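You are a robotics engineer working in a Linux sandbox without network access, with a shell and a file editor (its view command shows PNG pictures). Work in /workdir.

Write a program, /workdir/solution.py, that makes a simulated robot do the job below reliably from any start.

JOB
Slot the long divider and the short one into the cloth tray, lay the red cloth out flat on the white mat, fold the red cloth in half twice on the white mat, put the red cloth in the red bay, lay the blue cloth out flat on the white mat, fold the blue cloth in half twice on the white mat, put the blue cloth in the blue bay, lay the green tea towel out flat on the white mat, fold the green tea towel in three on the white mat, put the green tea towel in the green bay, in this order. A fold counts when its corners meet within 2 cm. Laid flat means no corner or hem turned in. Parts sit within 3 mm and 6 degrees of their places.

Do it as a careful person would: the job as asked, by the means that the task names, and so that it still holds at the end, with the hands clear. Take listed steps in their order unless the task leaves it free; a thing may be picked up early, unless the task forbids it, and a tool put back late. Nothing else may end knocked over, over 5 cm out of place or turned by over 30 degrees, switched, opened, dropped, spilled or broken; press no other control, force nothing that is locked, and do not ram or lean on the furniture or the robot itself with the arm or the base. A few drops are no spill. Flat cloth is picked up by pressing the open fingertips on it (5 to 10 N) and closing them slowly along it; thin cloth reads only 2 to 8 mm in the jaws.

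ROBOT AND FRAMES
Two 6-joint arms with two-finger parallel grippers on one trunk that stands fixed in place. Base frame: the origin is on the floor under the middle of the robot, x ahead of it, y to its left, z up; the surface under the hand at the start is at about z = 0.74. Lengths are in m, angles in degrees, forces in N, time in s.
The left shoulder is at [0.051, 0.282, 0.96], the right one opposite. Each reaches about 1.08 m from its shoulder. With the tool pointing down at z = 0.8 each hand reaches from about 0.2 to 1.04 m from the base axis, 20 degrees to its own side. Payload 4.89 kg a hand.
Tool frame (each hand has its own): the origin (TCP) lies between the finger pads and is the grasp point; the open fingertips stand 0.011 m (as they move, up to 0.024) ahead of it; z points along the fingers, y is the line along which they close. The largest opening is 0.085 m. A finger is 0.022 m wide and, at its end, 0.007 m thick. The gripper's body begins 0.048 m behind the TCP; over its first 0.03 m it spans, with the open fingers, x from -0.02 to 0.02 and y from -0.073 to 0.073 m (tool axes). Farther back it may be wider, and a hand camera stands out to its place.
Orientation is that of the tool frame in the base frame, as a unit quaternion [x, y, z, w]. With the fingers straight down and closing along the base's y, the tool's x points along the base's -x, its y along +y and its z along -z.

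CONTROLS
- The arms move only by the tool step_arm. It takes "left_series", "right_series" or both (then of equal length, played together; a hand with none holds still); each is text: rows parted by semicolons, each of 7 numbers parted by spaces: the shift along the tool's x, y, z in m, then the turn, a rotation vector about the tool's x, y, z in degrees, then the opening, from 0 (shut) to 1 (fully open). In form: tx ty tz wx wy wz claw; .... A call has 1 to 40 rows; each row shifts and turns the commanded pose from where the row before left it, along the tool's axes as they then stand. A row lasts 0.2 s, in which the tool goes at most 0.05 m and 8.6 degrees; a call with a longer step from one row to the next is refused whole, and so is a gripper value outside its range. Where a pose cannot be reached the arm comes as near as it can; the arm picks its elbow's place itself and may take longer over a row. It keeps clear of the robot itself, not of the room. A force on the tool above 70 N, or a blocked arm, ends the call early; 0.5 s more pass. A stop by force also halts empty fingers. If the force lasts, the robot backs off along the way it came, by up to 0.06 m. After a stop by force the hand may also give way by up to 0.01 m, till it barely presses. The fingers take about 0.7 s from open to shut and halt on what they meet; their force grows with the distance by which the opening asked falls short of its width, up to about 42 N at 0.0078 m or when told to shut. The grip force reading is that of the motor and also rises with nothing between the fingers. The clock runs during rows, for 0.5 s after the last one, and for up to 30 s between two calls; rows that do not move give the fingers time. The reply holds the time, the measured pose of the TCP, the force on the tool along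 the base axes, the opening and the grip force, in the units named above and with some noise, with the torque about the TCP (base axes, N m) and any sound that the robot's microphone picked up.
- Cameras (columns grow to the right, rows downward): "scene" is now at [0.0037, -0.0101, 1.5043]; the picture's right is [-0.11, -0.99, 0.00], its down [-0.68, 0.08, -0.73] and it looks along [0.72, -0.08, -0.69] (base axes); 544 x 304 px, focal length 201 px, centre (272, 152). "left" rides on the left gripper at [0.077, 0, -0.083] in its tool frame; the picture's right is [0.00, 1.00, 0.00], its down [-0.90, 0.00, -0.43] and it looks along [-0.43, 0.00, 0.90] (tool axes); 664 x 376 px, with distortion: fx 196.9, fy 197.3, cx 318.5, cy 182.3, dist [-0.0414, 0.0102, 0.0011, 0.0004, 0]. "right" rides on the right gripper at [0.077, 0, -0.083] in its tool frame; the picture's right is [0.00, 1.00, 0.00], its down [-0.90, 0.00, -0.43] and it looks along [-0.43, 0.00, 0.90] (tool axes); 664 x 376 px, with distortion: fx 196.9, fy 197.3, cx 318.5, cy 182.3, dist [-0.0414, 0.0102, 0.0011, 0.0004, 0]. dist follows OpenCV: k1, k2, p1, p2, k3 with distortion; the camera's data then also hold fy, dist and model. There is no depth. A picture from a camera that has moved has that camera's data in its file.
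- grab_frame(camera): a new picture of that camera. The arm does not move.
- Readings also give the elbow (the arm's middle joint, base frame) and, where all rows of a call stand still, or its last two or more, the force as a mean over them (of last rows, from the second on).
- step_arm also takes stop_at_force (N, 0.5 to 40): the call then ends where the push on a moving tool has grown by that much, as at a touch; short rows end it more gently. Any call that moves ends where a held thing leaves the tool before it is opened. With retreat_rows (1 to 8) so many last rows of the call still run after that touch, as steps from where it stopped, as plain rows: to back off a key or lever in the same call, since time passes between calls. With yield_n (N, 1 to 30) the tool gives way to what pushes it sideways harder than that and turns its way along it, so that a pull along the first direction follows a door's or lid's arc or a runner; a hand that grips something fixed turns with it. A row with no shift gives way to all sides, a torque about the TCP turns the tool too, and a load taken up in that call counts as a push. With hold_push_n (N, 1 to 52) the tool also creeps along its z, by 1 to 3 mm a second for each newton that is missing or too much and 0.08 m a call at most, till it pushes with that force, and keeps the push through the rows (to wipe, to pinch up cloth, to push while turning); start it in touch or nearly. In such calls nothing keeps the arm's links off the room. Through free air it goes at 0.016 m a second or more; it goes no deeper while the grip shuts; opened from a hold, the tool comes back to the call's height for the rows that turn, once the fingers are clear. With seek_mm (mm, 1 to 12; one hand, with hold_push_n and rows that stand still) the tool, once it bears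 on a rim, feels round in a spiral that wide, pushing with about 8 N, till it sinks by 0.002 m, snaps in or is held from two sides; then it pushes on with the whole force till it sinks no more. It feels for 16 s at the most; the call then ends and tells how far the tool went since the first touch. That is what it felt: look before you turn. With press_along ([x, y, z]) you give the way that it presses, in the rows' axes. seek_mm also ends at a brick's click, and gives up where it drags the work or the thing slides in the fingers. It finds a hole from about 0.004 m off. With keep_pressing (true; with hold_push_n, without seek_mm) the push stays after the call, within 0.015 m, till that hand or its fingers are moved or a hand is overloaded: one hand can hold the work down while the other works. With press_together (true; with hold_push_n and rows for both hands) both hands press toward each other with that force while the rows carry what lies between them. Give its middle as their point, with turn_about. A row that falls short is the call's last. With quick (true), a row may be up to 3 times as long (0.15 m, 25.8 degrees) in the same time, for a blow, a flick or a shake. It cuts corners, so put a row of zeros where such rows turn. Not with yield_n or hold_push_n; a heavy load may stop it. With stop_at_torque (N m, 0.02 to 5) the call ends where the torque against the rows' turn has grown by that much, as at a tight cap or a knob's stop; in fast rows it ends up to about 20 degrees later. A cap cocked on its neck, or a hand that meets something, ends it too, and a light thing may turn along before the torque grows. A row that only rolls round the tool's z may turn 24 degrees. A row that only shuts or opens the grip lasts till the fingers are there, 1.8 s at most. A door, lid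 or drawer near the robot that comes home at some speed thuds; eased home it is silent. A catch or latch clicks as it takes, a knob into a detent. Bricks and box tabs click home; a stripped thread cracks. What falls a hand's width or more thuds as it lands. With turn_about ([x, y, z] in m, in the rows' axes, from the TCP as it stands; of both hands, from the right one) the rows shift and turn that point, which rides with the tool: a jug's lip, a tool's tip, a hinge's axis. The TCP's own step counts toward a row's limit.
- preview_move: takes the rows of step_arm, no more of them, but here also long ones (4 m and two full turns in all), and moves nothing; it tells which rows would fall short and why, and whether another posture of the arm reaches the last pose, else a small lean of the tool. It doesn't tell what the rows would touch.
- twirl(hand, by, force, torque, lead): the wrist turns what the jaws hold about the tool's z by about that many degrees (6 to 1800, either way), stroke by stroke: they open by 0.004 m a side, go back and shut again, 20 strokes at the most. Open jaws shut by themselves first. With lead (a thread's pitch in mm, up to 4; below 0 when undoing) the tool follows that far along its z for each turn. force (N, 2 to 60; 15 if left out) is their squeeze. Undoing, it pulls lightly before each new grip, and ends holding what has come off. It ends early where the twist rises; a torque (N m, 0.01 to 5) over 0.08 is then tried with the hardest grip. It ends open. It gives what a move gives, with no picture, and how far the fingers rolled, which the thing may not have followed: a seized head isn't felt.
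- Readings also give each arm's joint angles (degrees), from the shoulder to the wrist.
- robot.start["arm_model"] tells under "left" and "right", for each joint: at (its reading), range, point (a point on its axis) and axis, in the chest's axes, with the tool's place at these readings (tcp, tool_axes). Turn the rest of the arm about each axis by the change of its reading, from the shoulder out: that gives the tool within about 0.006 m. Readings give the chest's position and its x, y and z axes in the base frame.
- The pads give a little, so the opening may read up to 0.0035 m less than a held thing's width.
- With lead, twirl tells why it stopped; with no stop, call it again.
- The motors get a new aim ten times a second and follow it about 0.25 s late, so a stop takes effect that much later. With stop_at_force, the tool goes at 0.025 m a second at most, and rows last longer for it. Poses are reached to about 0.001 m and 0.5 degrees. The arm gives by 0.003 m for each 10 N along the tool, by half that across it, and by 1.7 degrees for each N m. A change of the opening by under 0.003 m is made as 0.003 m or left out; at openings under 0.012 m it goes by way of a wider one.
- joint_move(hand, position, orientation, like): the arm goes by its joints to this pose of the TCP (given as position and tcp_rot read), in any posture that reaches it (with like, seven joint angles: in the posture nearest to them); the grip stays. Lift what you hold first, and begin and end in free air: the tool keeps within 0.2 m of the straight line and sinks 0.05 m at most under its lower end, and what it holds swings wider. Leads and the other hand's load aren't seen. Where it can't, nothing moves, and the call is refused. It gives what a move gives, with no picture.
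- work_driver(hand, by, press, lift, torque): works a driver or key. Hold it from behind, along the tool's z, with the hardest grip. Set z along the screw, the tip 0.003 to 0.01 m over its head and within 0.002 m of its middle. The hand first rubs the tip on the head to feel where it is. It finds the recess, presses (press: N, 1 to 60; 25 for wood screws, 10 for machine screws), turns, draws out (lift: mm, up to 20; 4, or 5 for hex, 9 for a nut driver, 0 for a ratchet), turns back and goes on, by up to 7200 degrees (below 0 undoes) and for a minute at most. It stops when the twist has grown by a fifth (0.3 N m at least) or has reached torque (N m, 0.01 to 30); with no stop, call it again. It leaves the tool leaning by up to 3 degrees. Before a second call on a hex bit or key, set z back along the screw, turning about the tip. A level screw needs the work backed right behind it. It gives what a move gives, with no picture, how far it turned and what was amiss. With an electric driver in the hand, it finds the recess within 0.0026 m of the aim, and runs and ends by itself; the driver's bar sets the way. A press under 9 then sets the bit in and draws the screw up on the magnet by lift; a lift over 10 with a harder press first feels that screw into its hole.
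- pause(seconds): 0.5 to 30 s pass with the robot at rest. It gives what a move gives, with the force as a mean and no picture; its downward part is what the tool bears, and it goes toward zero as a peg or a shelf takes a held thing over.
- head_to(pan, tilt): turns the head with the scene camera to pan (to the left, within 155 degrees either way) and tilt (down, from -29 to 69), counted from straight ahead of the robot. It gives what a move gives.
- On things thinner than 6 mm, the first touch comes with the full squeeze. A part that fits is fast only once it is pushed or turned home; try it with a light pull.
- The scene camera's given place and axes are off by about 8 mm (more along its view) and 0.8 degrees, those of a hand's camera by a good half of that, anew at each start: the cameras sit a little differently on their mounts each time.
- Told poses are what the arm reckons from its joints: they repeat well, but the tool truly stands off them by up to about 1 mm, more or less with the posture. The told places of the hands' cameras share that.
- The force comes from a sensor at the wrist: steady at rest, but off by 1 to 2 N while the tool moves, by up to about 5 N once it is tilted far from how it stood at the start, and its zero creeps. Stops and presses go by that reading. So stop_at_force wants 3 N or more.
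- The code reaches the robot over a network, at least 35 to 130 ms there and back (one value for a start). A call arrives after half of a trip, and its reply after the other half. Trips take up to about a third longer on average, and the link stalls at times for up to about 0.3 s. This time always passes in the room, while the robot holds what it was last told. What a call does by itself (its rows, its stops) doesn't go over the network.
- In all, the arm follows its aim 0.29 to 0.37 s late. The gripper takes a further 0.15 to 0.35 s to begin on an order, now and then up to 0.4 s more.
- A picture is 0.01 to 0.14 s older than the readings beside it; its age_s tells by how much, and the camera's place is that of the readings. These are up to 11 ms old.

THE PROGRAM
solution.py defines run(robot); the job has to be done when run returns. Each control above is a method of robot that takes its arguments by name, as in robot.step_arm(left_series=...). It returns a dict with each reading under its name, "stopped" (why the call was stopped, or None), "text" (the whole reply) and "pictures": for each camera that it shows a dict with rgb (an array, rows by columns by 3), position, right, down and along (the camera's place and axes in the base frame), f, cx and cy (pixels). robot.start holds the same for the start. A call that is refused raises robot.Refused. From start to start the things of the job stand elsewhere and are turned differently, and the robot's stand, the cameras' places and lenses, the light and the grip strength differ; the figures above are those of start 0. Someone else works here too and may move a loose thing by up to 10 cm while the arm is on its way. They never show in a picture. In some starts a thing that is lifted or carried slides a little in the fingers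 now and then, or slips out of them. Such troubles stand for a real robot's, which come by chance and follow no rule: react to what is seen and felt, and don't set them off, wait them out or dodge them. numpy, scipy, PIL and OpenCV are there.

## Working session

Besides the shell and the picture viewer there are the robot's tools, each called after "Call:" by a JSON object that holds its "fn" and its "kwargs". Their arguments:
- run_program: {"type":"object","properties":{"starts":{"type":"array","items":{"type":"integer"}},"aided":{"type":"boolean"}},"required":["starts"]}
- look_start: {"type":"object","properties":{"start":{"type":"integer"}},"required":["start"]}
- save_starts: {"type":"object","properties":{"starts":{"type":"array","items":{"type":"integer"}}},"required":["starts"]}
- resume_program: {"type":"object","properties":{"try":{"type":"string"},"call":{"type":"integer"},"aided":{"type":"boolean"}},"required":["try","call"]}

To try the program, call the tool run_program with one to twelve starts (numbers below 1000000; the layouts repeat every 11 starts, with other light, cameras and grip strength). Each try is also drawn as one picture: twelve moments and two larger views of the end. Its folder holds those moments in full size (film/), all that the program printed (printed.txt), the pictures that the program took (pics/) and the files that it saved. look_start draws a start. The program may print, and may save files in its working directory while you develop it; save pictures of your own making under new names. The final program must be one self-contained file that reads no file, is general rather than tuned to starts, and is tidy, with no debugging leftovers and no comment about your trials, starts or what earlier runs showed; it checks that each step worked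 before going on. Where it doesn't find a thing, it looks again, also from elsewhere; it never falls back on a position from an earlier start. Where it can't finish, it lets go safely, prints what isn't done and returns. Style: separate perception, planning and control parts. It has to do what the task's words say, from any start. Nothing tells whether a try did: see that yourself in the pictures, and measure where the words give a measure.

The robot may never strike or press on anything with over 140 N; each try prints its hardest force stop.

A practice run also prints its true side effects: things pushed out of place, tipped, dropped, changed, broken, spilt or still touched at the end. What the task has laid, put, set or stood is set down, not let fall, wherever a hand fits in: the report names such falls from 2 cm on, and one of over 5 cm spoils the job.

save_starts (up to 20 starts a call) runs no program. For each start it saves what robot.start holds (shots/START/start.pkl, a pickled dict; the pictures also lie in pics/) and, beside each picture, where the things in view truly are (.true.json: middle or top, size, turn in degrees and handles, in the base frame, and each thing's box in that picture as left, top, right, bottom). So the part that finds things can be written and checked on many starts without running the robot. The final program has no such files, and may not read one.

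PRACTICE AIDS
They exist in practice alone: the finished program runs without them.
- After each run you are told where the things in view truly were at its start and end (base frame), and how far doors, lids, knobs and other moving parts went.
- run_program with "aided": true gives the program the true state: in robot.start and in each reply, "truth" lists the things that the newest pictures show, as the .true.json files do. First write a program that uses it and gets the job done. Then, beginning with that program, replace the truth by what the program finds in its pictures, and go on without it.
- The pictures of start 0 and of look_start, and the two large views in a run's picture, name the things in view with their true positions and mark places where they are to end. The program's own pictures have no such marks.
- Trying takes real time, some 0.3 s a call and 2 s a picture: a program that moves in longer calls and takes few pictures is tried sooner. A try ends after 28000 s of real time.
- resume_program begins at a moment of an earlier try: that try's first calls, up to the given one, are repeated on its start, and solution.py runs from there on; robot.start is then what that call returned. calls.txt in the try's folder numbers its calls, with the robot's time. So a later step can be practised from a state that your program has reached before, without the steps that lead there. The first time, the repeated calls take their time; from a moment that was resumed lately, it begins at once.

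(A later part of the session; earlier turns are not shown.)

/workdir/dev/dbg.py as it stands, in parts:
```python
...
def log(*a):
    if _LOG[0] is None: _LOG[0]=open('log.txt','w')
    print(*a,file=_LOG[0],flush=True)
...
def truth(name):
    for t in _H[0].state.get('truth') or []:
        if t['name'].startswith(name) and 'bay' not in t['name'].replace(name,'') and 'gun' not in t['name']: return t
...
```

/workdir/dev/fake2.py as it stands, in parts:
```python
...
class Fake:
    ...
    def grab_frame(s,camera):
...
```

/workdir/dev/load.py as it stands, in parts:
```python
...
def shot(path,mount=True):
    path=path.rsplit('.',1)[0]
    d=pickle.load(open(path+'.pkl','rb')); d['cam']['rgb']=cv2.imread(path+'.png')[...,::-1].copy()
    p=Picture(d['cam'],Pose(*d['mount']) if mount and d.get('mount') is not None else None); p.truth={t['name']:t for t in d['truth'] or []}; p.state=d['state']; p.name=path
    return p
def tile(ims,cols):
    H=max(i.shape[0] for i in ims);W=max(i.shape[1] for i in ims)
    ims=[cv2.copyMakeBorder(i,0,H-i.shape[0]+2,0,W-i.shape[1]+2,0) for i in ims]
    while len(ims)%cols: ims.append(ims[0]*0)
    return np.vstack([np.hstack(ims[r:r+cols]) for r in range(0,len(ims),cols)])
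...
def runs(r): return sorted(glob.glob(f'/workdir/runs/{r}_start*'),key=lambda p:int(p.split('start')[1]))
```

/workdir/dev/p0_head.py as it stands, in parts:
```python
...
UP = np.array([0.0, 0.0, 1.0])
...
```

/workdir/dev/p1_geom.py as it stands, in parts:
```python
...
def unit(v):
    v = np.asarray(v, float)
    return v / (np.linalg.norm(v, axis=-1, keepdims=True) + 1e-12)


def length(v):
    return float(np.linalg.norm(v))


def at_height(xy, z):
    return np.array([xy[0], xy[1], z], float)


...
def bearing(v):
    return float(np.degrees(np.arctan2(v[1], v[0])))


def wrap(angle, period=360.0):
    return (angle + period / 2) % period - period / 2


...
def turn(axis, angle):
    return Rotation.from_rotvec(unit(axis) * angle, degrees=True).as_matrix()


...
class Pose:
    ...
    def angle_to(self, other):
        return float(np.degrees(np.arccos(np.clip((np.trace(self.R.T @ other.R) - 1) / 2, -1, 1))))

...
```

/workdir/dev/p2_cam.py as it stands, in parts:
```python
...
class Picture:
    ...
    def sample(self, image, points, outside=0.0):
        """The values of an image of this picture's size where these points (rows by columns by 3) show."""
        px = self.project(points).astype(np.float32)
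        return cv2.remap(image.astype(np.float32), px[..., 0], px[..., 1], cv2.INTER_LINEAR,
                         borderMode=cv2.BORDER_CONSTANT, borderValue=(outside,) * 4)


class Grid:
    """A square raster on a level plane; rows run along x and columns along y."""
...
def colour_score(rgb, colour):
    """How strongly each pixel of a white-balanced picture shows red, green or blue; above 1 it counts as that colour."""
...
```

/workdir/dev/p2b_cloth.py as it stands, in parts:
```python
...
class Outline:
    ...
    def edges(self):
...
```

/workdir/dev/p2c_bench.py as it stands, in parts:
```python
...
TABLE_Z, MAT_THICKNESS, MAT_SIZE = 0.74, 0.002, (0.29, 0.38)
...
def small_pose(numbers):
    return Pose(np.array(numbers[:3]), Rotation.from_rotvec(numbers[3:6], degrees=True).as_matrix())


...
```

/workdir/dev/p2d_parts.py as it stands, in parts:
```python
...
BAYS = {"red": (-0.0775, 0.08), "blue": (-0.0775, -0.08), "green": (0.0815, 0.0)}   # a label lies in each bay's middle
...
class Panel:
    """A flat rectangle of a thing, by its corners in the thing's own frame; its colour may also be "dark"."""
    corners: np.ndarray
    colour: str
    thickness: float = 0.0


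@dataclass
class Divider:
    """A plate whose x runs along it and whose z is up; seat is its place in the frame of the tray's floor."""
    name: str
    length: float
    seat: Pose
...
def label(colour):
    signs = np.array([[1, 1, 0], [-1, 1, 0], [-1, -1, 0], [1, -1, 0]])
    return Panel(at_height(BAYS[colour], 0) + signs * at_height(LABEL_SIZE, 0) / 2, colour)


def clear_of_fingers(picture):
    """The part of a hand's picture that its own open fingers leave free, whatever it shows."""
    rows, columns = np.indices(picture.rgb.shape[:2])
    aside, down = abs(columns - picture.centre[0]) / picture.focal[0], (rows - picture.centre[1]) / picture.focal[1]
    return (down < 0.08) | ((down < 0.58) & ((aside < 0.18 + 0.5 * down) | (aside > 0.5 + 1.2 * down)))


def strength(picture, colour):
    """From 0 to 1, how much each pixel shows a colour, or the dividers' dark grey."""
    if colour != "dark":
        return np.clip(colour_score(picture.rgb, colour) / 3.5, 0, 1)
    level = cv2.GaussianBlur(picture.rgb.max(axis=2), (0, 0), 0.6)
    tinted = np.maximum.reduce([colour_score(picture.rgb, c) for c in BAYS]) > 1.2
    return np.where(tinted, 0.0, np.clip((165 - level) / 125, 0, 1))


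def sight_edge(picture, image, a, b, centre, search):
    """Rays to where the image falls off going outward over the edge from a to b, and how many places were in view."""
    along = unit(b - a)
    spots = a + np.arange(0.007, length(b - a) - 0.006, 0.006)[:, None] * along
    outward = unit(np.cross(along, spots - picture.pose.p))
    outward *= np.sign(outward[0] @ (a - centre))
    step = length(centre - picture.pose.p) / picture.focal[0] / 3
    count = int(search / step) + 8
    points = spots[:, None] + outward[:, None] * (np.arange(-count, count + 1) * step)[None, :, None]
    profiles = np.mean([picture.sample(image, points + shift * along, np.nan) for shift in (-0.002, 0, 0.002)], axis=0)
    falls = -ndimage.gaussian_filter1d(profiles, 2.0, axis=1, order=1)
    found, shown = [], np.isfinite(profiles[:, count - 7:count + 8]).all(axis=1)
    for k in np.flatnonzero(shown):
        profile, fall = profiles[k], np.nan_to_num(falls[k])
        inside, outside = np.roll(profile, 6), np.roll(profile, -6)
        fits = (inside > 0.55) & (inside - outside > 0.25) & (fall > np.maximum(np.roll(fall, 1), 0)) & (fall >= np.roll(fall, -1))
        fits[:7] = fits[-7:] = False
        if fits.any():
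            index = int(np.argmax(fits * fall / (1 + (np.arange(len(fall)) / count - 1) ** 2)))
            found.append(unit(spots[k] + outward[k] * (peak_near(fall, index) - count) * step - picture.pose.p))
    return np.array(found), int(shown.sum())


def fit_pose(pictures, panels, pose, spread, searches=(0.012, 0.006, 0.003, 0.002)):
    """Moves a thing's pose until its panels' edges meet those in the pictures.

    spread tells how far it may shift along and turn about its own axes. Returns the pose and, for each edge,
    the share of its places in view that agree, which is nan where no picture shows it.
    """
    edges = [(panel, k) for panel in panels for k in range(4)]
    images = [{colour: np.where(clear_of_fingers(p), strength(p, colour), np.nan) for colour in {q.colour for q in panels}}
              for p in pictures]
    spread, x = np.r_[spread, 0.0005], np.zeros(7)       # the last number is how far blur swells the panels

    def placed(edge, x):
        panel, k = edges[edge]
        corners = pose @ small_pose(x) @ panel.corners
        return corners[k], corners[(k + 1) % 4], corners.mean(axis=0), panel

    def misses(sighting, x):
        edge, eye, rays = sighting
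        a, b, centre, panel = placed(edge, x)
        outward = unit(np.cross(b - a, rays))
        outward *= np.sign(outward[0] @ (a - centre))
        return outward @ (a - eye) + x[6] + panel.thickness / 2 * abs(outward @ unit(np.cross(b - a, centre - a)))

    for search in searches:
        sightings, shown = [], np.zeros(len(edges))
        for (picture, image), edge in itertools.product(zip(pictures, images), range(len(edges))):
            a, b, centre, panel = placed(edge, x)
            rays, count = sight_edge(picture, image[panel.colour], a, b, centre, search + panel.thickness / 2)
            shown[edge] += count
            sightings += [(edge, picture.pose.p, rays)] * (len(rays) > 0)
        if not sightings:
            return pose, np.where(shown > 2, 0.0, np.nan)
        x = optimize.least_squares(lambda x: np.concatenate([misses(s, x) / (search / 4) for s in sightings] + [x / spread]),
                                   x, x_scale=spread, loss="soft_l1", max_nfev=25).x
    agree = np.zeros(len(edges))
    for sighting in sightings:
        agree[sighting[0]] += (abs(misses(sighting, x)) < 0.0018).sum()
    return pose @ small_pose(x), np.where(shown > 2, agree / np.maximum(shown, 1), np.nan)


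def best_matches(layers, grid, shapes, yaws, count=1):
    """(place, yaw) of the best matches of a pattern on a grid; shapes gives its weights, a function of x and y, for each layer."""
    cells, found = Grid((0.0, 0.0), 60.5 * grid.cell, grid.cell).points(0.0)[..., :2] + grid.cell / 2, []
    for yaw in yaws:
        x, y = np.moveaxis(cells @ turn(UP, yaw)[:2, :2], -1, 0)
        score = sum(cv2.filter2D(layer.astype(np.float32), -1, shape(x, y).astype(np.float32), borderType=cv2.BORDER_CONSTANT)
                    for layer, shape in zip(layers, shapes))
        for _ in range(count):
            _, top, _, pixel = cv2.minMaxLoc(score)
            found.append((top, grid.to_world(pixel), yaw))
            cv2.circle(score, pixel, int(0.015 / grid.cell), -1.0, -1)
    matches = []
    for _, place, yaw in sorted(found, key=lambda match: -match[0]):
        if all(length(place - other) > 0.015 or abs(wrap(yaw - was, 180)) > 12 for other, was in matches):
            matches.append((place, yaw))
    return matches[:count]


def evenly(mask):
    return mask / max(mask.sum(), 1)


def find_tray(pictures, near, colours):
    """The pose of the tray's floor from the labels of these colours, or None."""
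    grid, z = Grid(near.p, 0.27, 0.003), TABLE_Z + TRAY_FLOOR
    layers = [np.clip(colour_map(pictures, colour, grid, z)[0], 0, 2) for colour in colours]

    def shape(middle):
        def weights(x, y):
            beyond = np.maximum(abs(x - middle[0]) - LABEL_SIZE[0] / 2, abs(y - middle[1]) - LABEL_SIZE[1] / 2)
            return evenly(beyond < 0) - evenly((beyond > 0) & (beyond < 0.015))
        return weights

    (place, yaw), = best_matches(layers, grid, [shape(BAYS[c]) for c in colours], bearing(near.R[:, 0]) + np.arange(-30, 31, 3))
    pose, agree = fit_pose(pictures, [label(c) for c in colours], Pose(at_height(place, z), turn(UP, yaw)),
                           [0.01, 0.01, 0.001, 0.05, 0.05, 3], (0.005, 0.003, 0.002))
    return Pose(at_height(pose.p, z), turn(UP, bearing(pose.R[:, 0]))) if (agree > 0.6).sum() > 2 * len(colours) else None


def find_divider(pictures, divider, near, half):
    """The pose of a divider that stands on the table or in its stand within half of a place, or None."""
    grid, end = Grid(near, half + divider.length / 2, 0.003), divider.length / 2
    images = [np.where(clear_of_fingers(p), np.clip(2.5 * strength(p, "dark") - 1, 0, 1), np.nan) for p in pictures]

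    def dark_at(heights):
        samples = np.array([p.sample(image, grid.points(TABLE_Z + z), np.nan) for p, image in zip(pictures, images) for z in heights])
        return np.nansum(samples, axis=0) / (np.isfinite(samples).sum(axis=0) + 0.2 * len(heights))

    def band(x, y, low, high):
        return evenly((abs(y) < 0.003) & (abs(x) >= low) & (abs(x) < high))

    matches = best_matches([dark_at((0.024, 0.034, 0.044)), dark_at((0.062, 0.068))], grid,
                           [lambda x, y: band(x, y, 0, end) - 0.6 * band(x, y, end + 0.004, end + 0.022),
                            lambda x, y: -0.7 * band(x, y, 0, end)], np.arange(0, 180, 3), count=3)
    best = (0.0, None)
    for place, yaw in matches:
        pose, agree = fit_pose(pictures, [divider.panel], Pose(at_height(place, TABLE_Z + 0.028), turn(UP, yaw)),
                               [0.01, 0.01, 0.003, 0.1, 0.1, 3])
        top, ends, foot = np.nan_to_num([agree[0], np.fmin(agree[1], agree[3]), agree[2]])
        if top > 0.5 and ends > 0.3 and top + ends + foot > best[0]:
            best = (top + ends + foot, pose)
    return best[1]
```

```bash
cd /workdir; cp -r dev /tmp/dev_015; python3 - <<'E'
import re
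s=open('dev/p2d_parts.py').read()
a=s.index('def strength('); b=s.index('def sight_edge(')
s=s[:a]+'''def shade(picture):
    """How far each pixel is from black; a tint counts as brightness."""
    rgb = cv2.GaussianBlur(picture.rgb, (0, 0), 0.6)
    return np.where(clear_of_fingers(picture), 2.5 * rgb.max(axis=2) - 1.5 * rgb.min(axis=2) + 4, np.nan)


def likeness(picture, panel, pose):
    """An image that is near 1 where the picture shows the panel's colour, less elsewhere and nan where it is hidden."""
    if panel.colour != "dark":
        return np.where(clear_of_fingers(picture), np.clip(colour_score(picture.rgb, panel.colour) / 3.5, 0, 1), np.nan)
    levels = shade(picture)
    face = picture.sample(levels, pose @ panel.points(np.linspace(-0.8, 0.8, 25), np.linspace(-0.7, 0.7, 7)), np.nan)
    return 2 - levels / (np.nanpercentile(face, 40) if np.isfinite(face).any() else np.nan)


'''+s[b:]
s=s.replace('''    thickness: float = 0.0

''','''    thickness: float = 0.0

    def points(self, along, across):
        """A raster on the panel; along and across run from -1 to 1 between its edges."""
        a, b, _, d = self.corners
        return (b + d) / 2 + np.reshape(along, (1, -1, 1)) * (a - b) / 2 + np.reshape(across, (-1, 1, 1)) * (a - d) / 2

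''',1)
a=s.index('    edges = [(panel, k) for'); b=s.index('def best_matches(')
s=s[:a]+'''    edges = [(panel, k) for panel in panels for k in range(4)]
    spread, x = np.r_[spread, 0.0005], np.zeros(7)       # the last number is how far blur swells the panels

    def moved(x):
        return pose @ small_pose(x * spread)

    def placed(edge, x):
        panel, k = edges[edge]
        corners = moved(x) @ panel.corners
        return corners[k], corners[(k + 1) % 4], corners.mean(axis=0), panel

    def misses(sighting, x):
        edge, eye, rays = sighting
        a, b, centre, panel = placed(edge, x)
        outward = unit(np.cross(b - a, rays))
        outward *= np.sign(outward[0] @ (a - centre))
        return outward @ (a - eye) + x[6] * spread[6] + panel.thickness / 2 * abs(outward @ unit(np.cross(b - a, centre - a)))

    for search in searches:
        sightings, shown = [], np.zeros(len(edges))
        for picture, (number, panel) in itertools.product(pictures, enumerate(panels)):
            image = likeness(picture, panel, moved(x))
            for edge in range(4 * number, 4 * number + 4):
                rays, count = sight_edge(picture, image, *placed(edge, x)[:3], search + panel.thickness / 2)
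                shown[edge] += count
                sightings += [(edge, picture.pose.p, rays)] * (len(rays) > 0)
        if not sightings:
            return pose, np.where(shown > 2, 0.0, np.nan)
        x = optimize.least_squares(lambda x: np.concatenate([misses(s, x) / (search / 4) for s in sightings] + [x]),
                                   x, loss="soft_l1", max_nfev=25).x
    agree = np.zeros(len(edges))
    for sighting in sightings:
        agree[sighting[0]] += (abs(misses(sighting, x)) < 0.0018).sum()
    return moved(x), np.where(shown > 2, agree / np.maximum(shown, 1), np.nan)


'''+s[b:]
s=s.replace("[0.01, 0.01, 0.001, 0.05, 0.05, 3], (0.005","[0.01, 0.01, 0.001, 0, 0, 3], (0.005")
a=s.index('def find_divider(')
s=s[:a]+'''def tray_is_at(picture, tray):
    """Whether the labels that a picture shows lie where this pose of the tray has them."""
    seen, agree = fit_pose([picture], [label(c) for c in BAYS], tray, [0.005, 0.005, 0, 0, 0, 2], (0.004, 0.002))
    return (agree > 0.6).sum() >= 4 and length(seen.p - tray.p) < 0.003 and seen.angle_to(tray) < 1.2


def divider_guesses(pictures, divider, near, half, lying):
    """Rough poses for a standing or a lying divider within half of a place."""
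    grid, end = Grid(near, half + divider.length / 2, 0.003), divider.length / 2
    images = [np.clip((135 - shade(p)) / 55, 0, 1) for p in pictures]

    def dark_at(heights):
        samples = np.array([p.sample(image, grid.points(TABLE_Z + z), np.nan) for p, image in zip(pictures, images) for z in heights])
        return np.nansum(samples, axis=0) / (np.isfinite(samples).sum(axis=0) + 0.2 * len(heights))

    def band(x, y, along, across):
        return evenly((abs(x) >= along[0]) & (abs(x) < along[1]) & (abs(y) >= across[0]) & (abs(y) < across[1]))

    def plate(width):
        return lambda x, y: band(x, y, (0, end), (0, width)) - 0.6 * band(x, y, (end + 0.004, end + 0.022), (0, width))

    if lying:
        layers = [dark_at((0.008,))] * 2
        shapes = [plate(0.02), lambda x, y: -0.8 * band(x, y, (0, end), (0.029, 0.045))]
    else:
        layers = [dark_at((0.024, 0.034, 0.044)), dark_at((0.062, 0.068))]
        shapes = [plate(0.003), lambda x, y: -0.7 * band(x, y, (0, end), (0, 0.003))]
    return [Pose(at_height(place, TABLE_Z + (0.008 if lying else 0.028)), turn(UP, yaw) @ turn([1, 0, 0], 90 * lying))
            for place, yaw in best_matches(layers, grid, shapes, np.arange(0, 180, 3), count=3)]


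def find_divider(pictures, divider, near, half, lying):
    """The poses that fit a divider's edges, the best first, each with whether it is beyond doubt."""
    fits = []
    for guess in divider_guesses(pictures, divider, near, half, lying):
        spread = [0.01, 0.01, 0.01, 12, 3, 5] if lying else [0.01, 0.01, 0.003, 0, 0, 3]
        pose, agree = fit_pose(pictures, [divider.panel], guess, spread)
        top, foot, ends = np.nan_to_num([agree[0], agree[2], np.fmin(agree[1], agree[3])])
        sure = ends > 0.25 and (min(top, foot) > 0.45 if lying else top > 0.6)
        fits.append((top + foot + np.nansum(agree[1::2]) + sure, pose, sure))
    return [(pose, sure) for score, pose, sure in sorted(fits, key=lambda fit: -fit[0]) if score > 0.6]


def ribs_down(pictures, divider, pose):
    """A lying divider's pose, turned so that the ribs at its middle, if it has any, are at its foot."""
    def unevenness(across):
        points = pose @ divider.panel.points(np.linspace(-0.1, 0.1, 33), across)
        return np.nansum([np.nan_to_num(p.sample(shade(p), points, np.nan).std(axis=1)) for p in pictures])

    heights = np.linspace(0.35, 0.8, 6)
    return pose if unevenness(-heights) >= unevenness(heights) else pose @ Pose(np.zeros(3), turn([0, 1, 0], 180))


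def top_edge_shows(picture, divider, pose):
    """Whether a picture from close by shows a divider's dark edge where this pose has it."""
    line = pose @ divider.panel.points(np.linspace(-0.9, 0.9, 40), [0.9])
    levels = np.array([picture.sample(shade(picture), line + k * pose.R[:, 1], np.nan)[0] for k in (-0.003, 0, 0.003)]).min(axis=0)
    return (levels > 130).sum() <= 0.2 * np.isfinite(levels).sum()
'''
open('dev/p2d_parts.py','w').write(s)
E
cat > /tmp/tp2.py <<'E'
exec(open('/workdir/dev/load.py').read())
import re,time
LONG=Divider('long divider',0.314,Pose(np.array([0.004,0,0.025]),turn(UP,90))); SHORT=Divider('short divider',0.158,Pose(np.array([-0.0773,0,0.025]),np.eye(3)))
def err(pose,t): return (pose.R.T@(pose.p-t['centre'])*1000).round(1), round(wrap(bearing(pose.R[:,0])-t['yaw'],180),1)
for r in runs('015'):
    L=open(r+'/log.txt').read(); print(r)
    my=float(re.search(r"'top': \[0.74, (\S+),",L).group(1))
    g=lambda n:shot(glob.glob(f'{r}/g{n:04d}_*.png')[0])
    P=[g(34),g(36)]; res=find_divider(P,LONG,np.array([1.01,my+0.25]),0.25,False); print('  far long',[(err(p,P[0].truth['long divider']),s) for p,s in res])
    if res:
        P=[g(38),g(40)]; res=find_divider(P,LONG,res[0][0].p,0.12,False); print('  near long',[(err(p,P[0].truth['long divider']),s) for p,s in res if 'long divider' in P[0].truth])
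    m=re.search(r'result long.*?\n(.*)',L,re.S)
    if m:
        ns=[int(n) for n in re.findall(r'\[(\d+)\] grab_frame left',m.group(1))][:2]
        P=[g(n) for n in ns]; res=find_divider(P,SHORT,np.array([1.01,my+0.25]),0.25,False); print('  far short',[(err(p,P[0].truth['short divider']),s) for p,s in res])
    for n,name in re.findall(r'\[(\d+)\] grab_frame[^\n]*\n    \* measured (\w+)',L):
        D=LONG if name=='long' else SHORT; p=g(int(n)); t=p.truth[D.name]
        out=[]
        for off in ([0,0,0],[0.018,0,0],[-0.01,0,0.018]):
            guess=Pose(np.array(t['centre']),turn(UP,t['yaw']))@Pose(np.array(off),np.eye(3))
            seen,agree=fit_pose([p],[D.panel],guess,[0.01,0,0.01,0,6,0],(0.025,0.012,0.006,0.003,0.002)); out.append(err(seen,t)[0])
        print('    measure',n,name,*out,agree)
    for n,name in re.findall(r'\[(\d+)\] grab_frame[^\n]*\n    \* seated (\w+)',L):
        D=LONG if name=='long' else SHORT; P=[g(int(n)-2),g(int(n))]; t=P[0].truth[D.name]
        seen,agree=fit_pose(P,[D.panel],Pose(np.array(t['centre']),turn(UP,t['yaw'])),[0.003,0.005,0.005,1,2,2],(0.008,0.004,0.002)); print('    seated',name,err(seen,t),agree)
E
time python3 /tmp/tp2.py 2>&1 | sed 's/array//g; s/np.True_/T/g; s/np.False_/F/g; s/np.float64//g' | cut -c1-220
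```

```text
/workdir/runs/015_start0
  far long [((([ 0.2,  1. , -1.9]), -0.1), T), ((([ 0.2,  1. , -1.9]), -0.1), T), ((([ 0.2,  1. , -2. ]), -0.1), T)]
  near long [((([ 0.3,  1.9, -0.2]), -0.1), T), ((([ 0.3,  2. , -0.2]), -0.1), T), ((([ 0.3,  2. , -0.2]), -0.1), T)]
    measure 51 long [ 4.   0.  -2.4] [ 4.  -0.  -2.4] [ 4.   0.  -2.4] [0.961 0.    1.    1.   ]
    measure 60 long [ 0.6 -0.  -1.6] [ 0.6 -0.  -1.6] [ 0.6  0.  -1.6] [0.941 1.    1.    0.286]
    measure 62 long [-0.1  0.  -2.3] [-0.1  0.  -2.3] [-0.1  0.  -2.3] [0.938 1.    0.922 0.143]
    measure 64 long [ 0.1 -0.  -2.3] [ 1.4 -0.  -2.3] [ 1.3  0.  -2.3] [0.936 1.    0.98  0.286]
/workdir/runs/015_start1
  far long [((([-0.1, -2.5, -0.8]), 0.1), F), ((([12.6, -2.6, -1. ]), 0.0), F), ((([-17.6,  -2.5,  -0.7]), 0.1), F)]
  near long [((([1. , 0.1, 2.8]), 0.0), F), ((([1. , 0.1, 2.8]), 0.0), F), ((([-20.2,   0.3,   3. ]), 0.0), F)]
    measure 50 long [-0.9  0.   1.8] [-0.8  0.   1.7] [-0.9 -0.   1.8] [0.922 0.429 1.    1.   ]
    measure 52 long [-0.5 -0.   0.7] [-0.5  0.   0.7] [-0.5 -0.   0.7] [0.922 0.286 0.941 1.   ]
    measure 54 long [-0.9  0.   1.9] [-0.9  0.   1.9] [-0.9 -0.   1.9] [0.941 0.429 0.98  1.   ]
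/workdir/runs/015_start2
  far long [((([1.3, 0.9, 0.4]), 0.5), F), ((([20.1,  0.8,  0.1]), 0.5), F), ((([-14.9,   0.7,  -0.1]), 0.5), F)]
  near long [((([-13.9,   0.7,   0.9]), 0.2), F), ((([18.3,  1.4,  2.6]), -0.2), F), ((([2.2, 0.8, 1.3]), 0.1), F)]
  far short [((([  3.2, -19.2,  -0.2]), -15.7), F), ((([  4.1, -18.9, -15.1]), -14.7), F), ((([  7.4, -38.9, -17.9]), -0.2), F)]
    measure 50 long [-0.5 -0.  -1.4] [-0.5  0.  -1.4] [-0.5 -0.  -1.4] [0.961 0.286 1.    1.   ]
    measure 52 long [-0.  -0.  -2.2] [-0.   0.  -2.2] [-0.1 -0.  -2.2] [0.961 0.143 0.98  1.   ]
    measure 55 long [-0.9 -0.  -1.5] [-0.9  0.  -1.5] [-0.9 -0.  -1.5] [0.941 0.714 1.    1.   ]
    measure 62 long [-1.1  0.  -0.4] [-1.1  0.  -0.4] [-1.1 -0.  -0.4] [0.75  1.    0.961 1.   ]
    measure 102 short [-0.1  0.  -0.5] [-0.1 -0.  -0.5] [-0.1 -0.  -0.5] [0.84  0.429 1.    1.   ]
    measure 109 short [-0.1 -0.  -0.7] [-0.1  0.  -0.7] [-0.1 -0.  -0.7] [0.48 1.   1.   1.  ]
    seated long (([-3.1,  1.7,  5.6]), 0.0) [0.653 0.714 0.943 0.571]
    seated short (([ 2.9, -1. , -7.8]), 0.1) [0.4   0.214 0.7   0.357]
/workdir/runs/015_start3
  far long [((([-17.3,   0. ,  -0.5]), 0.2), F), ((([16.2,  0. , -0.5]), 0.2), F), ((([ 0.1,  0. , -0.5]), 0.2), F)]
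  near long [((([1.4, 0.1, 0.7]), 0.2), F), ((([1.5, 0.2, 0.7]), 0.2), F), ((([19.9,  0.1,  0.7]), 0.2), F)]
  far short [((([ -2.6, -54.9, -47.5]), 0.3), T), ((([ -4. , -51.8, -44.7]), 0.2), F), ((([  8.8, -15.7,   6.6]), -15.8), F)]
    measure 50 long [ 0.1 -0.   0.5] [0.1 0.  0.5] [ 0.1 -0.   0.5] [0.922 0.143 0.941 1.   ]
    measure 52 long [-0.1  0.   0.1] [-0.1  0.   0.1] [-0.1 -0.   0.1] [1.    0.4   0.941 1.   ]
    measure 54 long [-1.2  0.   0.1] [-1.1 -0.   0.1] [-1.1 -0.   0.1] [0.935 0.143 1.    1.   ]
    measure 61 long [-1.1 -0.   1.3] [-1.1 -0.   1.3] [-1.1 -0.   1.3] [0.922 1.    0.961 1.   ]
    seated long (([-0.1,  0.9,  1.7]), 0.3) [0.808 0.714 0.927 0.857]
/workdir/runs/015_start4
  far long [((([ 2.8, -1.4,  0.3]), -0.3), T), ((([ 2.8, -1.4,  0.3]), -0.3), T), ((([ 2.8, -1.4,  0.3]), -0.3), T)]
  near long [((([0.8, 1.6, 3.7]), -0.5), T), ((([0.8, 1.6, 3.6]), -0.5), T), ((([0.7, 1.6, 3.7]), -0.5), T)]
/workdir/runs/015_start5
  far long [((([-1.9, -0.3, -2.7]), -0.2), F), ((([-1.9, -0.3, -2.7]), -0.2), F), ((([-33.6,  -1.5,  -5.4]), -0.2), F)]
  near long [((([-1.9,  1.1,  0.1]), -0.3), F), ((([-1.9,  1.1,  0.2]), -0.3), F), ((([-20.6,   1.2,   0.2]), -0.3), F)]
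  far short [((([ -4.3, -48.5, -31.8]), 0.6), F), ((([ -2. , -22. ,  -6.3]), -14.9), F), ((([ -1.8, -47.1, -27.9]), 0.4), F)]
    measure 50 long [ 2.2  0.  -2. ] [ 2.2  0.  -2. ] [ 2.2 -0.  -2. ] [0.922 0.286 0.961 1.   ]
    measure 52 long [ 1.6 -0.  -1.8] [ 1.6  0.  -1.8] [ 1.6 -0.  -1.8] [0.958 0.667 0.882 1.   ]
    measure 54 long [ 2.8 -0.  -2. ] [ 2.8 -0.  -2. ] [ 2.7 -0.  -2. ] [0.939 0.    1.    1.   ]
    measure 61 long [ 1.9  0.  -1.4] [ 1.9  0.  -1.4] [ 1.9 -0.  -1.4] [0.824 1.    0.961 1.   ]
    seated long (([-0.2, -0.2, -4.5]), 0.5) [0.563 0.857 0.93  0.714]
/workdir/runs/015_start6
  far long [((([-1. , -2.4, -1.3]), -0.1), T), ((([-1. , -2.4, -1.3]), -0.1), T), ((([-1. , -2.4, -1.3]), -0.1), T)]
Traceback (most recent call last):
  File "/tmp/tp2.py", line 11, in <module>
    P=[g(38),g(40)]; res=find_divider(P,LONG,res[0][0].p,0.12,False); print('  near long',[(err(p,P[0].truth['long divider']),s) for p,s in res if 'long divider' in P[0].truth])
             ~^^^^
  File "/tmp/tp2.py", line 8, in <lambda>
    g=lambda n:shot(glob.glob(f'{r}/g{n:04d}_*.png')[0])
                    ~~~~~~~~~~~~~~~~~~~~~~~~~~~~~~~~^^^
IndexError: list index out of range
real	0m32.210s
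user	0m32.225s
sys	0m0.097s
```

```bash
cd /workdir; python3 - <<'E'
s=open('dev/p2d_parts.py').read()
s=s.replace("return 2 - levels / (np.nanpercentile(face, 40) if np.isfinite(face).any() else np.nan)","return 1.5 - 0.5 * levels / (np.nanpercentile(face, 40) if np.isfinite(face).any() else np.nan)")
s=s.replace("(inside - outside > 0.25)","(inside - outside > 0.14)")
s=s.replace("""        sure = ends > 0.25 and (min(top, foot) > 0.45 if lying else top > 0.6)
""","""        sure = ends > 0.25 and (min(top, foot) > 0.45 if lying else top > 0.6 and abs(pose.p[2] - guess.p[2]) < 0.009)
""")
open('dev/p2d_parts.py','w').write(s)
s=open('/tmp/tp2.py').read()
s=s.replace("P=[g(38),g(40)];","P=[g(int(n)) for n in re.findall(r'\\[(\\d+)\\] grab_frame left',L)[8:10]];").replace("[0.003,0.005,0.005,1,2,2]","[0.003,0.005,0,0,0,2]")
s=s.replace("for off in ([0,0,0],[0.018,0,0],[-0.01,0,0.018])","for off in ([0.018,0,0],[-0.01,0,0.018])")
s=s.replace("    for n,name in re.findall(r'\\[(\\d+)\\] grab_frame[^\\n]*\\n    \\* measured","""    for n in re.findall(r'\\[(\\d+)\\] grab_frame[^\\n]*\\n    \\* located short',L):
        P=[g(int(n)-2),g(int(n))]; res=find_divider(P,SHORT,np.array(P[0].truth['short divider']['centre']),0.12,False); print('  near short',[(err(p,P[0].truth['short divider']),s) for p,s in res])
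    for n,name in re.findall(r'\\[(\\d+)\\] grab_frame[^\\n]*\\n    \\* measured""")
open('/tmp/tp2.py','w').write(s)
E
time python3 /tmp/tp2.py 2>&1 | sed 's/array//g; s/np.True_/T/g; s/np.False_/F/g; s/np.float64//g' | cut -c1-220
```

```text
/workdir/runs/015_start0
  far long [((([ 0.2,  1. , -1.9]), -0.1), T), ((([ 0.2,  1. , -1.9]), -0.1), T), ((([ 0.2,  1. , -1.9]), -0.1), T)]
  near long [((([ 0.3,  1.9, -0.2]), -0.1), T), ((([ 0.3,  1.9, -0.2]), -0.1), T), ((([ 0.3,  1.9, -0.2]), -0.1), T)]
    measure 51 long [ 4.  -0.  -2.4] [ 4.   0.  -2.4] [0.961 0.    1.    1.   ]
    measure 60 long [ 0.6 -0.  -1.6] [ 0.6  0.  -1.6] [0.941 1.    1.    0.286]
    measure 62 long [ 0.  -0.  -2.3] [ 0.   0.  -2.3] [0.938 1.    0.922 0.143]
    measure 64 long [ 1.4 -0.  -2.3] [ 0.1  0.  -2.3] [0.957 1.    1.    0.286]
/workdir/runs/015_start1
  far long [((([ 0.1, -2.2, -0.1]), 0.0), T), ((([ 0.1, -2.2, -0.1]), 0.0), T), ((([ 0.1, -2.2, -0.1]), 0.0), T)]
  near long [((([ 0. , -1. ,  1.6]), 0.1), T), ((([ 0.1, -1. ,  1.7]), 0.1), T), ((([-20. ,   0. ,   2.7]), 0.0), F)]
    measure 50 long [-0.8  0.   1.7] [-0.9 -0.   1.8] [0.922 0.286 1.    1.   ]
    measure 52 long [-0.5  0.   0.7] [-0.5 -0.   0.7] [0.922 0.143 0.941 1.   ]
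    measure 54 long [-1.1  0.   1.9] [-1.1 -0.   1.9] [0.941 0.286 0.98  1.   ]
/workdir/runs/015_start2
  far long [((([2.6, 1. , 0.7]), 0.4), F), ((([2.6, 1. , 0.7]), 0.4), F), ((([2.6, 1. , 0.7]), 0.4), F)]
  near long [((([2.2, 0.4, 0.3]), 0.3), T), ((([2.2, 0.4, 0.3]), 0.3), T), ((([2.2, 0.4, 0.3]), 0.3), T)]
  far short [((([  2.7, -19.6,  -0.2]), -15.8), F), ((([  3.6, -15.2, -13. ]), -12.0), F), ((([  5. , -42.8, -29.9]), -0.1), F)]
  near short [((([1.6, 0.8, 0.4]), -0.0), T), ((([1.6, 0.8, 0.4]), -0.0), T), ((([1.6, 0.8, 0.4]), -0.0), T)]
    measure 50 long [-0.7  0.  -1.4] [-0.8 -0.  -1.4] [0.941 0.286 1.    1.   ]
    measure 52 long [-0.   0.  -2.2] [-0.1 -0.  -2.2] [0.961 0.143 0.98  1.   ]
    measure 55 long [-1.1 -0.  -1.5] [-1.1 -0.  -1.5] [0.941 0.714 1.    1.   ]
    measure 62 long [-1.1  0.  -0.4] [-1.1 -0.  -0.4] [0.708 1.    0.961 1.   ]
    measure 102 short [-0.1 -0.  -0.5] [-0.1 -0.  -0.5] [0.84  0.571 1.    1.   ]
    measure 109 short [-0.1  0.  -0.7] [-0.1 -0.  -0.7] [0.48 1.   1.   1.  ]
    seated long (([2.8, 3.2, 0. ]), -0.9) [0.068 0.143 0.    0.   ]
    seated short (([ 0.5, -1.8,  0. ]), -1.3) [0.3   0.5   0.14  0.357]
/workdir/runs/015_start3
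  far long [((([1.1, 0.3, 0.3]), 0.1), T), ((([1.1, 0.3, 0.3]), 0.1), T), ((([1.1, 0.3, 0.3]), 0.1), T)]
  near long [((([1.3, 0.1, 0.6]), 0.1), T), ((([1.3, 0. , 0.5]), 0.1), T), ((([1.3, 0. , 0.5]), 0.1), T)]
  far short [((([ -2.5, -54.6, -47.4]), 0.3), F), ((([  6.4, -19.1,  -0.1]), -16.1), F), ((([ -3.1, -52.6, -44.4]), 0.3), F)]
    measure 50 long [-0.   0.   0.5] [-0.1 -0.   0.5] [0.922 0.143 0.941 1.   ]
    measure 52 long [-0.1  0.   0.1] [-0.1 -0.   0.1] [1.    0.4   0.941 1.   ]
    measure 54 long [-1.1  0.   0.1] [-1.5 -0.   0.1] [0.913 0.143 1.    1.   ]
    measure 61 long [-1.1 -0.   1.3] [-1.1 -0.   1.3] [0.922 1.    0.961 1.   ]
    seated long (([1.1, 0.4, 0. ]), -0.0) [0.795 0.714 0.927 0.571]
/workdir/runs/015_start4
  far long [((([ 2.7, -1.6, -0.1]), -0.3), T), ((([ 2.7, -1.6, -0.1]), -0.3), T), ((([ 2.7, -1.6, -0.1]), -0.3), T)]
  near long [((([0.8, 1.6, 3.7]), -0.5), T), ((([0.8, 1.6, 3.6]), -0.5), T), ((([0.7, 1.6, 3.7]), -0.5), T)]
/workdir/runs/015_start5
  far long [((([-2.2,  0.5, -1.2]), -0.2), T), ((([-2.2,  0.5, -1.2]), -0.2), T), ((([-37.7,  -1.1,  -4.5]), -0.2), F)]
  near long [((([-2. ,  0.9, -0.4]), -0.3), T), ((([-2. ,  0.9, -0.4]), -0.3), T), ((([-2. ,  0.9, -0.4]), -0.3), T)]
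  far short [((([ -5.1, -49.4, -35. ]), 0.7), F), ((([  1.1, -22.1,  -2.4]), -16.7), F), ((([  2.8, -48.1, -40.9]), 0.9), F)]
    measure 50 long [ 2.2  0.  -2. ] [ 2.2 -0.  -2. ] [0.922 0.143 0.961 1.   ]
    measure 52 long [ 1.6  0.  -1.8] [ 1.7 -0.  -1.8] [0.938 0.5   0.882 1.   ]
    measure 54 long [ 2.8 -0.  -2. ] [ 3. -0. -2.] [0.898 0.    1.    1.   ]
    measure 61 long [ 1.9 -0.  -1.4] [ 1.9 -0.  -1.4] [0.824 0.857 0.961 1.   ]
    seated long (([1.8, 1.1, 0. ]), 0.2) [0.465 0.571 0.929 0.571]
/workdir/runs/015_start6
  far long [((([-1. , -2.4, -1.3]), -0.1), T), ((([-1. , -2.4, -1.3]), -0.1), T), ((([-1. , -2.4, -1.3]), -0.1), T)]
  near long [((([ 40.2, 237.4,   2.9]), 5.0), F), ((([149.4, 128.9,   2.3]), -0.6), F), ((([131.2, 129. ,   2.6]), -0.6), F)]
  far short [((([ -0.5, -15.8,   5.2]), -8.6), F), ((([ -0.2, -16.6,   4.4]), 8.7), F), ((([-10.7, -27.2, -10.5]), -5.8), F)]
    measure 49 long [-2.9 -0.   2.4] [-2.9  0.   2.4] [0.941 0.143 1.    1.   ]
    measure 58 long [-1.7 -0.   0.5] [-1.7  0.   0.5] [0.922 1.    1.    0.429]
    measure 65 long [-0.2 -0.   1.3] [-0.2  0.   1.3] [0.604 1.    0.922 0.857]
    seated long (([ 0.2, -0.5,  0. ]), -0.3) [0.611 0.714 0.931 0.714]
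/workdir/runs/015_start7
  far long [((([ 0.8, -0. , -1.6]), 0.5), T), ((([ 0.8, -0. , -1.6]), 0.5), T), ((([ 0.8, -0. , -1.6]), 0.5), T)]
  near long [((([ 0.8, -0.7, -0.7]), 0.5), T), ((([ 0.8, -0.7, -0.7]), 0.5), T), ((([ 0.8, -0.7, -0.7]), 0.5), T)]
/workdir/runs/015_start8
  far long [((([-1.2,  1.3,  0.1]), -0.3), T), ((([-1.2,  1.3,  0.1]), -0.3), T), ((([-1.2,  1.3,  0.1]), -0.3), T)]
  near long [((([-0.8,  1. ,  0. ]), -0.3), T), ((([-0.8,  1. ,  0. ]), -0.3), T), ((([-0.8,  1. ,  0. ]), -0.3), T)]
  far short [((([ -4.5, -38.8,  -7. ]), -0.1), T), ((([ -6.1, -20. , -23. ]), 16.6), F), ((([-27.4, -35. ,  -4.4]), -0.5), F)]
    measure 50 long [ 1.4 -0.  -1.9] [ 1.4 -0.  -1.9] [0.941 0.    1.    1.   ]
    measure 57 long [ 1.1  0.  -0.3] [ 1.1 -0.  -0.3] [0.804 1.    0.961 1.   ]
    seated long (([1.2, 0.5, 0. ]), -0.0) [0.671 0.714 0.943 0.714]
/workdir/runs/015_start9
  far long [((([ 2.5, -0.6,  0.5]), -0.2), F), ((([ 2.6, -1. , -0.2]), -0.2), F), ((([ 2.9, -2.2, -2. ]), -0.2), F)]
  near long [((([2.2, 0.1, 1.1]), -0.2), T), ((([2.2, 0.1, 1.1]), -0.2), T), ((([2.2, 0.1, 1.1]), -0.2), T)]
  far short [((([ 9.2, -9.9, 17. ]), -14.8), F), ((([ 17.9, -33.8, -13.5]), 0.1), F), ((([  3.3, -35.6, -10.9]), 0.3), F)]
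    measure 50 long [-0.7  0.  -0.1] [-0.7 -0.  -0.1] [0.882 0.429 0.941 1.   ]
    measure 57 long [-2.3  0.   1.1] [-2.3 -0.   1.1] [0.644 1.    0.961 0.833]
    seated long (([-1.1,  1.5,  0. ]), 0.1) [0.37  0.714 0.933 0.714]
/workdir/runs/015_start10
  far long [((([-0.1,  0. ,  1.4]), -0.1), T), ((([-0.1,  0. ,  1.4]), -0.1), T), ((([30.9,  1.5,  3.3]), -0.1), F)]
  near long [((([ 0.3, -1. ,  0.1]), -0.1), T), ((([ 0.3, -1. ,  0.1]), -0.1), T), ((([ 0.3, -1. ,  0.1]), -0.1), T)]
    measure 50 long [-1.1  0.  -0.3] [-1.1 -0.  -0.3] [0.922 1.    1.    0.143]
/workdir/runs/015_start15
  far long [((([-1.1, -1. , -0.5]), -0.6), T), ((([-1.1, -1. , -0.5]), -0.6), T), ((([-1.1, -1. , -0.5]), -0.6), T)]
  near long [((([-2.8,  0.1,  0.8]), -0.6), T), ((([-2.7,  0. ,  0.7]), -0.6), T), ((([-2.8,  0.1,  0.8]), -0.6), T)]
    measure 58 long [ 2.2  0.  -0.3] [ 2.1 -0.  -0.3] [0.922 0.429 1.    1.   ]
    measure 65 long [ 1.2 -0.  -0.1] [ 1.2 -0.  -0.1] [0.882 1.    0.961 1.   ]
real	0m53.572s
user	0m53.659s
sys	0m0.080s
```

```bash
cd /workdir; grep -n "seated\|pressed" -B3 runs/015_start2/log.txt | cut -c1-250; cat > /tmp/v1.py <<'E'
exec(open('/workdir/dev/load.py').read())
import re
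L=open('/workdir/runs/015_start2/log.txt').read(); ims=[]
for n,name in re.findall(r'\[(\d+)\] grab_frame[^\n]*\n    \* seated (\w+)',L):
    for k in (int(n)-2,int(n)):
        p=shot(glob.glob(f'/workdir/runs/015_start2/g{k:04d}_*.png')[0]); ims.append(np.clip(p.rgb,0,255).astype(np.uint8)[...,::-1])
cv2.imwrite('/tmp/a.png',tile(ims,2))
E
python3 /tmp/v1.py
```

```text
75-[67] step_arm  4s t=130.7 r:[ 0.774 -0.573  0.795] o=0.0029 F=[-0.2, 0.0, 1.4] stopped in row 14 (right hand): the force on the tool changed by as much as was asked; the commanded pose now lies on the row's line, as far along as the tool got 
76-    * down long divider [ 0.774 -0.55   0.769] err [ 1.3 -0.2  0.2] yaw 0.2 pitch -0.5 true [0.774, -0.551, 0.769] -90.0 0 0.00017830346198566271 -0.13995083817454443 [-0.2  0.2  1.5] | stand None tray ([0.77, -0.55, 0.757], -90.0) [ 0.77  -0.549 
77-[68] step_arm  2s t=133.2 r:[ 0.774 -0.573  0.795] o=0.0029 F=[0.5, -0.5, 0.8] stopped in row 8 (right hand): the force on the tool changed by as much as was asked; the commanded pose now lies on the row's line, as far along as the tool got 
78:    * pressed long divider [ 0.774 -0.55   0.769] err [ 1.3 -0.1  0. ] yaw 0.2 pitch -0.3 true [0.774, -0.551, 0.769] -90.0 0 [ 0.5 -0.3  0.9] | stand None tray ([0.77, -0.55, 0.757], -90.0) [ 0.77  -0.549  0.744] 0.14
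--
81-[71] grab_frame right 1s t=139.6  
82-[72] step_arm  2s t=143.1 r:[ 0.774 -0.546  0.892] o=0.0852 F=[-0.1, -0.3, 0.3]  
83-[73] grab_frame right 1s t=143.1  
84:    * seated long divider [ 0.773 -0.549  0.771] err [1.7 0.5 1.8] yaw 0.2 pitch -0.0 true [0.774, -0.551, 0.769] -90.0 0 [0.014 0.    0.841 0.286] [-0.     0.     0.002] 0.0987247387394624 | stand None tray ([0.77, -0.55, 0.757], -90.0) [ 0.77  -
--
132-[115] step_arm  3s t=231.4 r:[ 0.702 -0.55   0.793] o=0.0029 F=[-1.7, -0.1, 7.3]  
133-    * down short divider [ 0.693 -0.55   0.769] err [-1.  -0.3 -0. ] yaw 0.3 pitch -0.2 true [0.692, -0.55, 0.769] 0.0 0 -3.585253551996459e-05 0.011573574000368719 [-1.5  0.1  6.9] | stand None tray ([0.77, -0.55, 0.757], -90.0) [ 0.77  -0.549  
134-[116] step_arm  2s t=233.8 r:[ 0.702 -0.55   0.793] o=0.0029 F=[-0.2, -0.3, 4.1] stopped in row 7 (right hand): the force on the tool changed by as much as was asked; the commanded pose now lies on the row's line, as far along as the tool got 
135:    * pressed short divider [ 0.693 -0.55   0.769] err [-0.3 -0.3 -0.2] yaw 0.2 pitch -0.4 true [0.693, -0.55, 0.769] 0.0 0 [ 0.  -0.1  3.7] | stand None tray ([0.77, -0.55, 0.757], -90.0) [ 0.77  -0.549  0.744] 0.16
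--
138-[119] grab_frame right 1s t=241.1  
139-[120] step_arm  3s t=244.7 r:[ 0.775 -0.545  0.892] o=0.0852 F=[0.4, -1.2, -0.3]  
140-[121] grab_frame right 1s t=244.7  
141:    * seated short divider [ 0.692 -0.548  0.761] err [-0.5  1.8 -7.7] yaw 1.1 pitch 1.9 true [0.692, -0.55, 0.769] 0.0 0 [0.34  0.286 0.    0.   ] [-0.001  0.001 -0.008] 2.123356558623645 | stand None tray ([0.77, -0.55, 0.757], -90.0) [ 0.77  -
```

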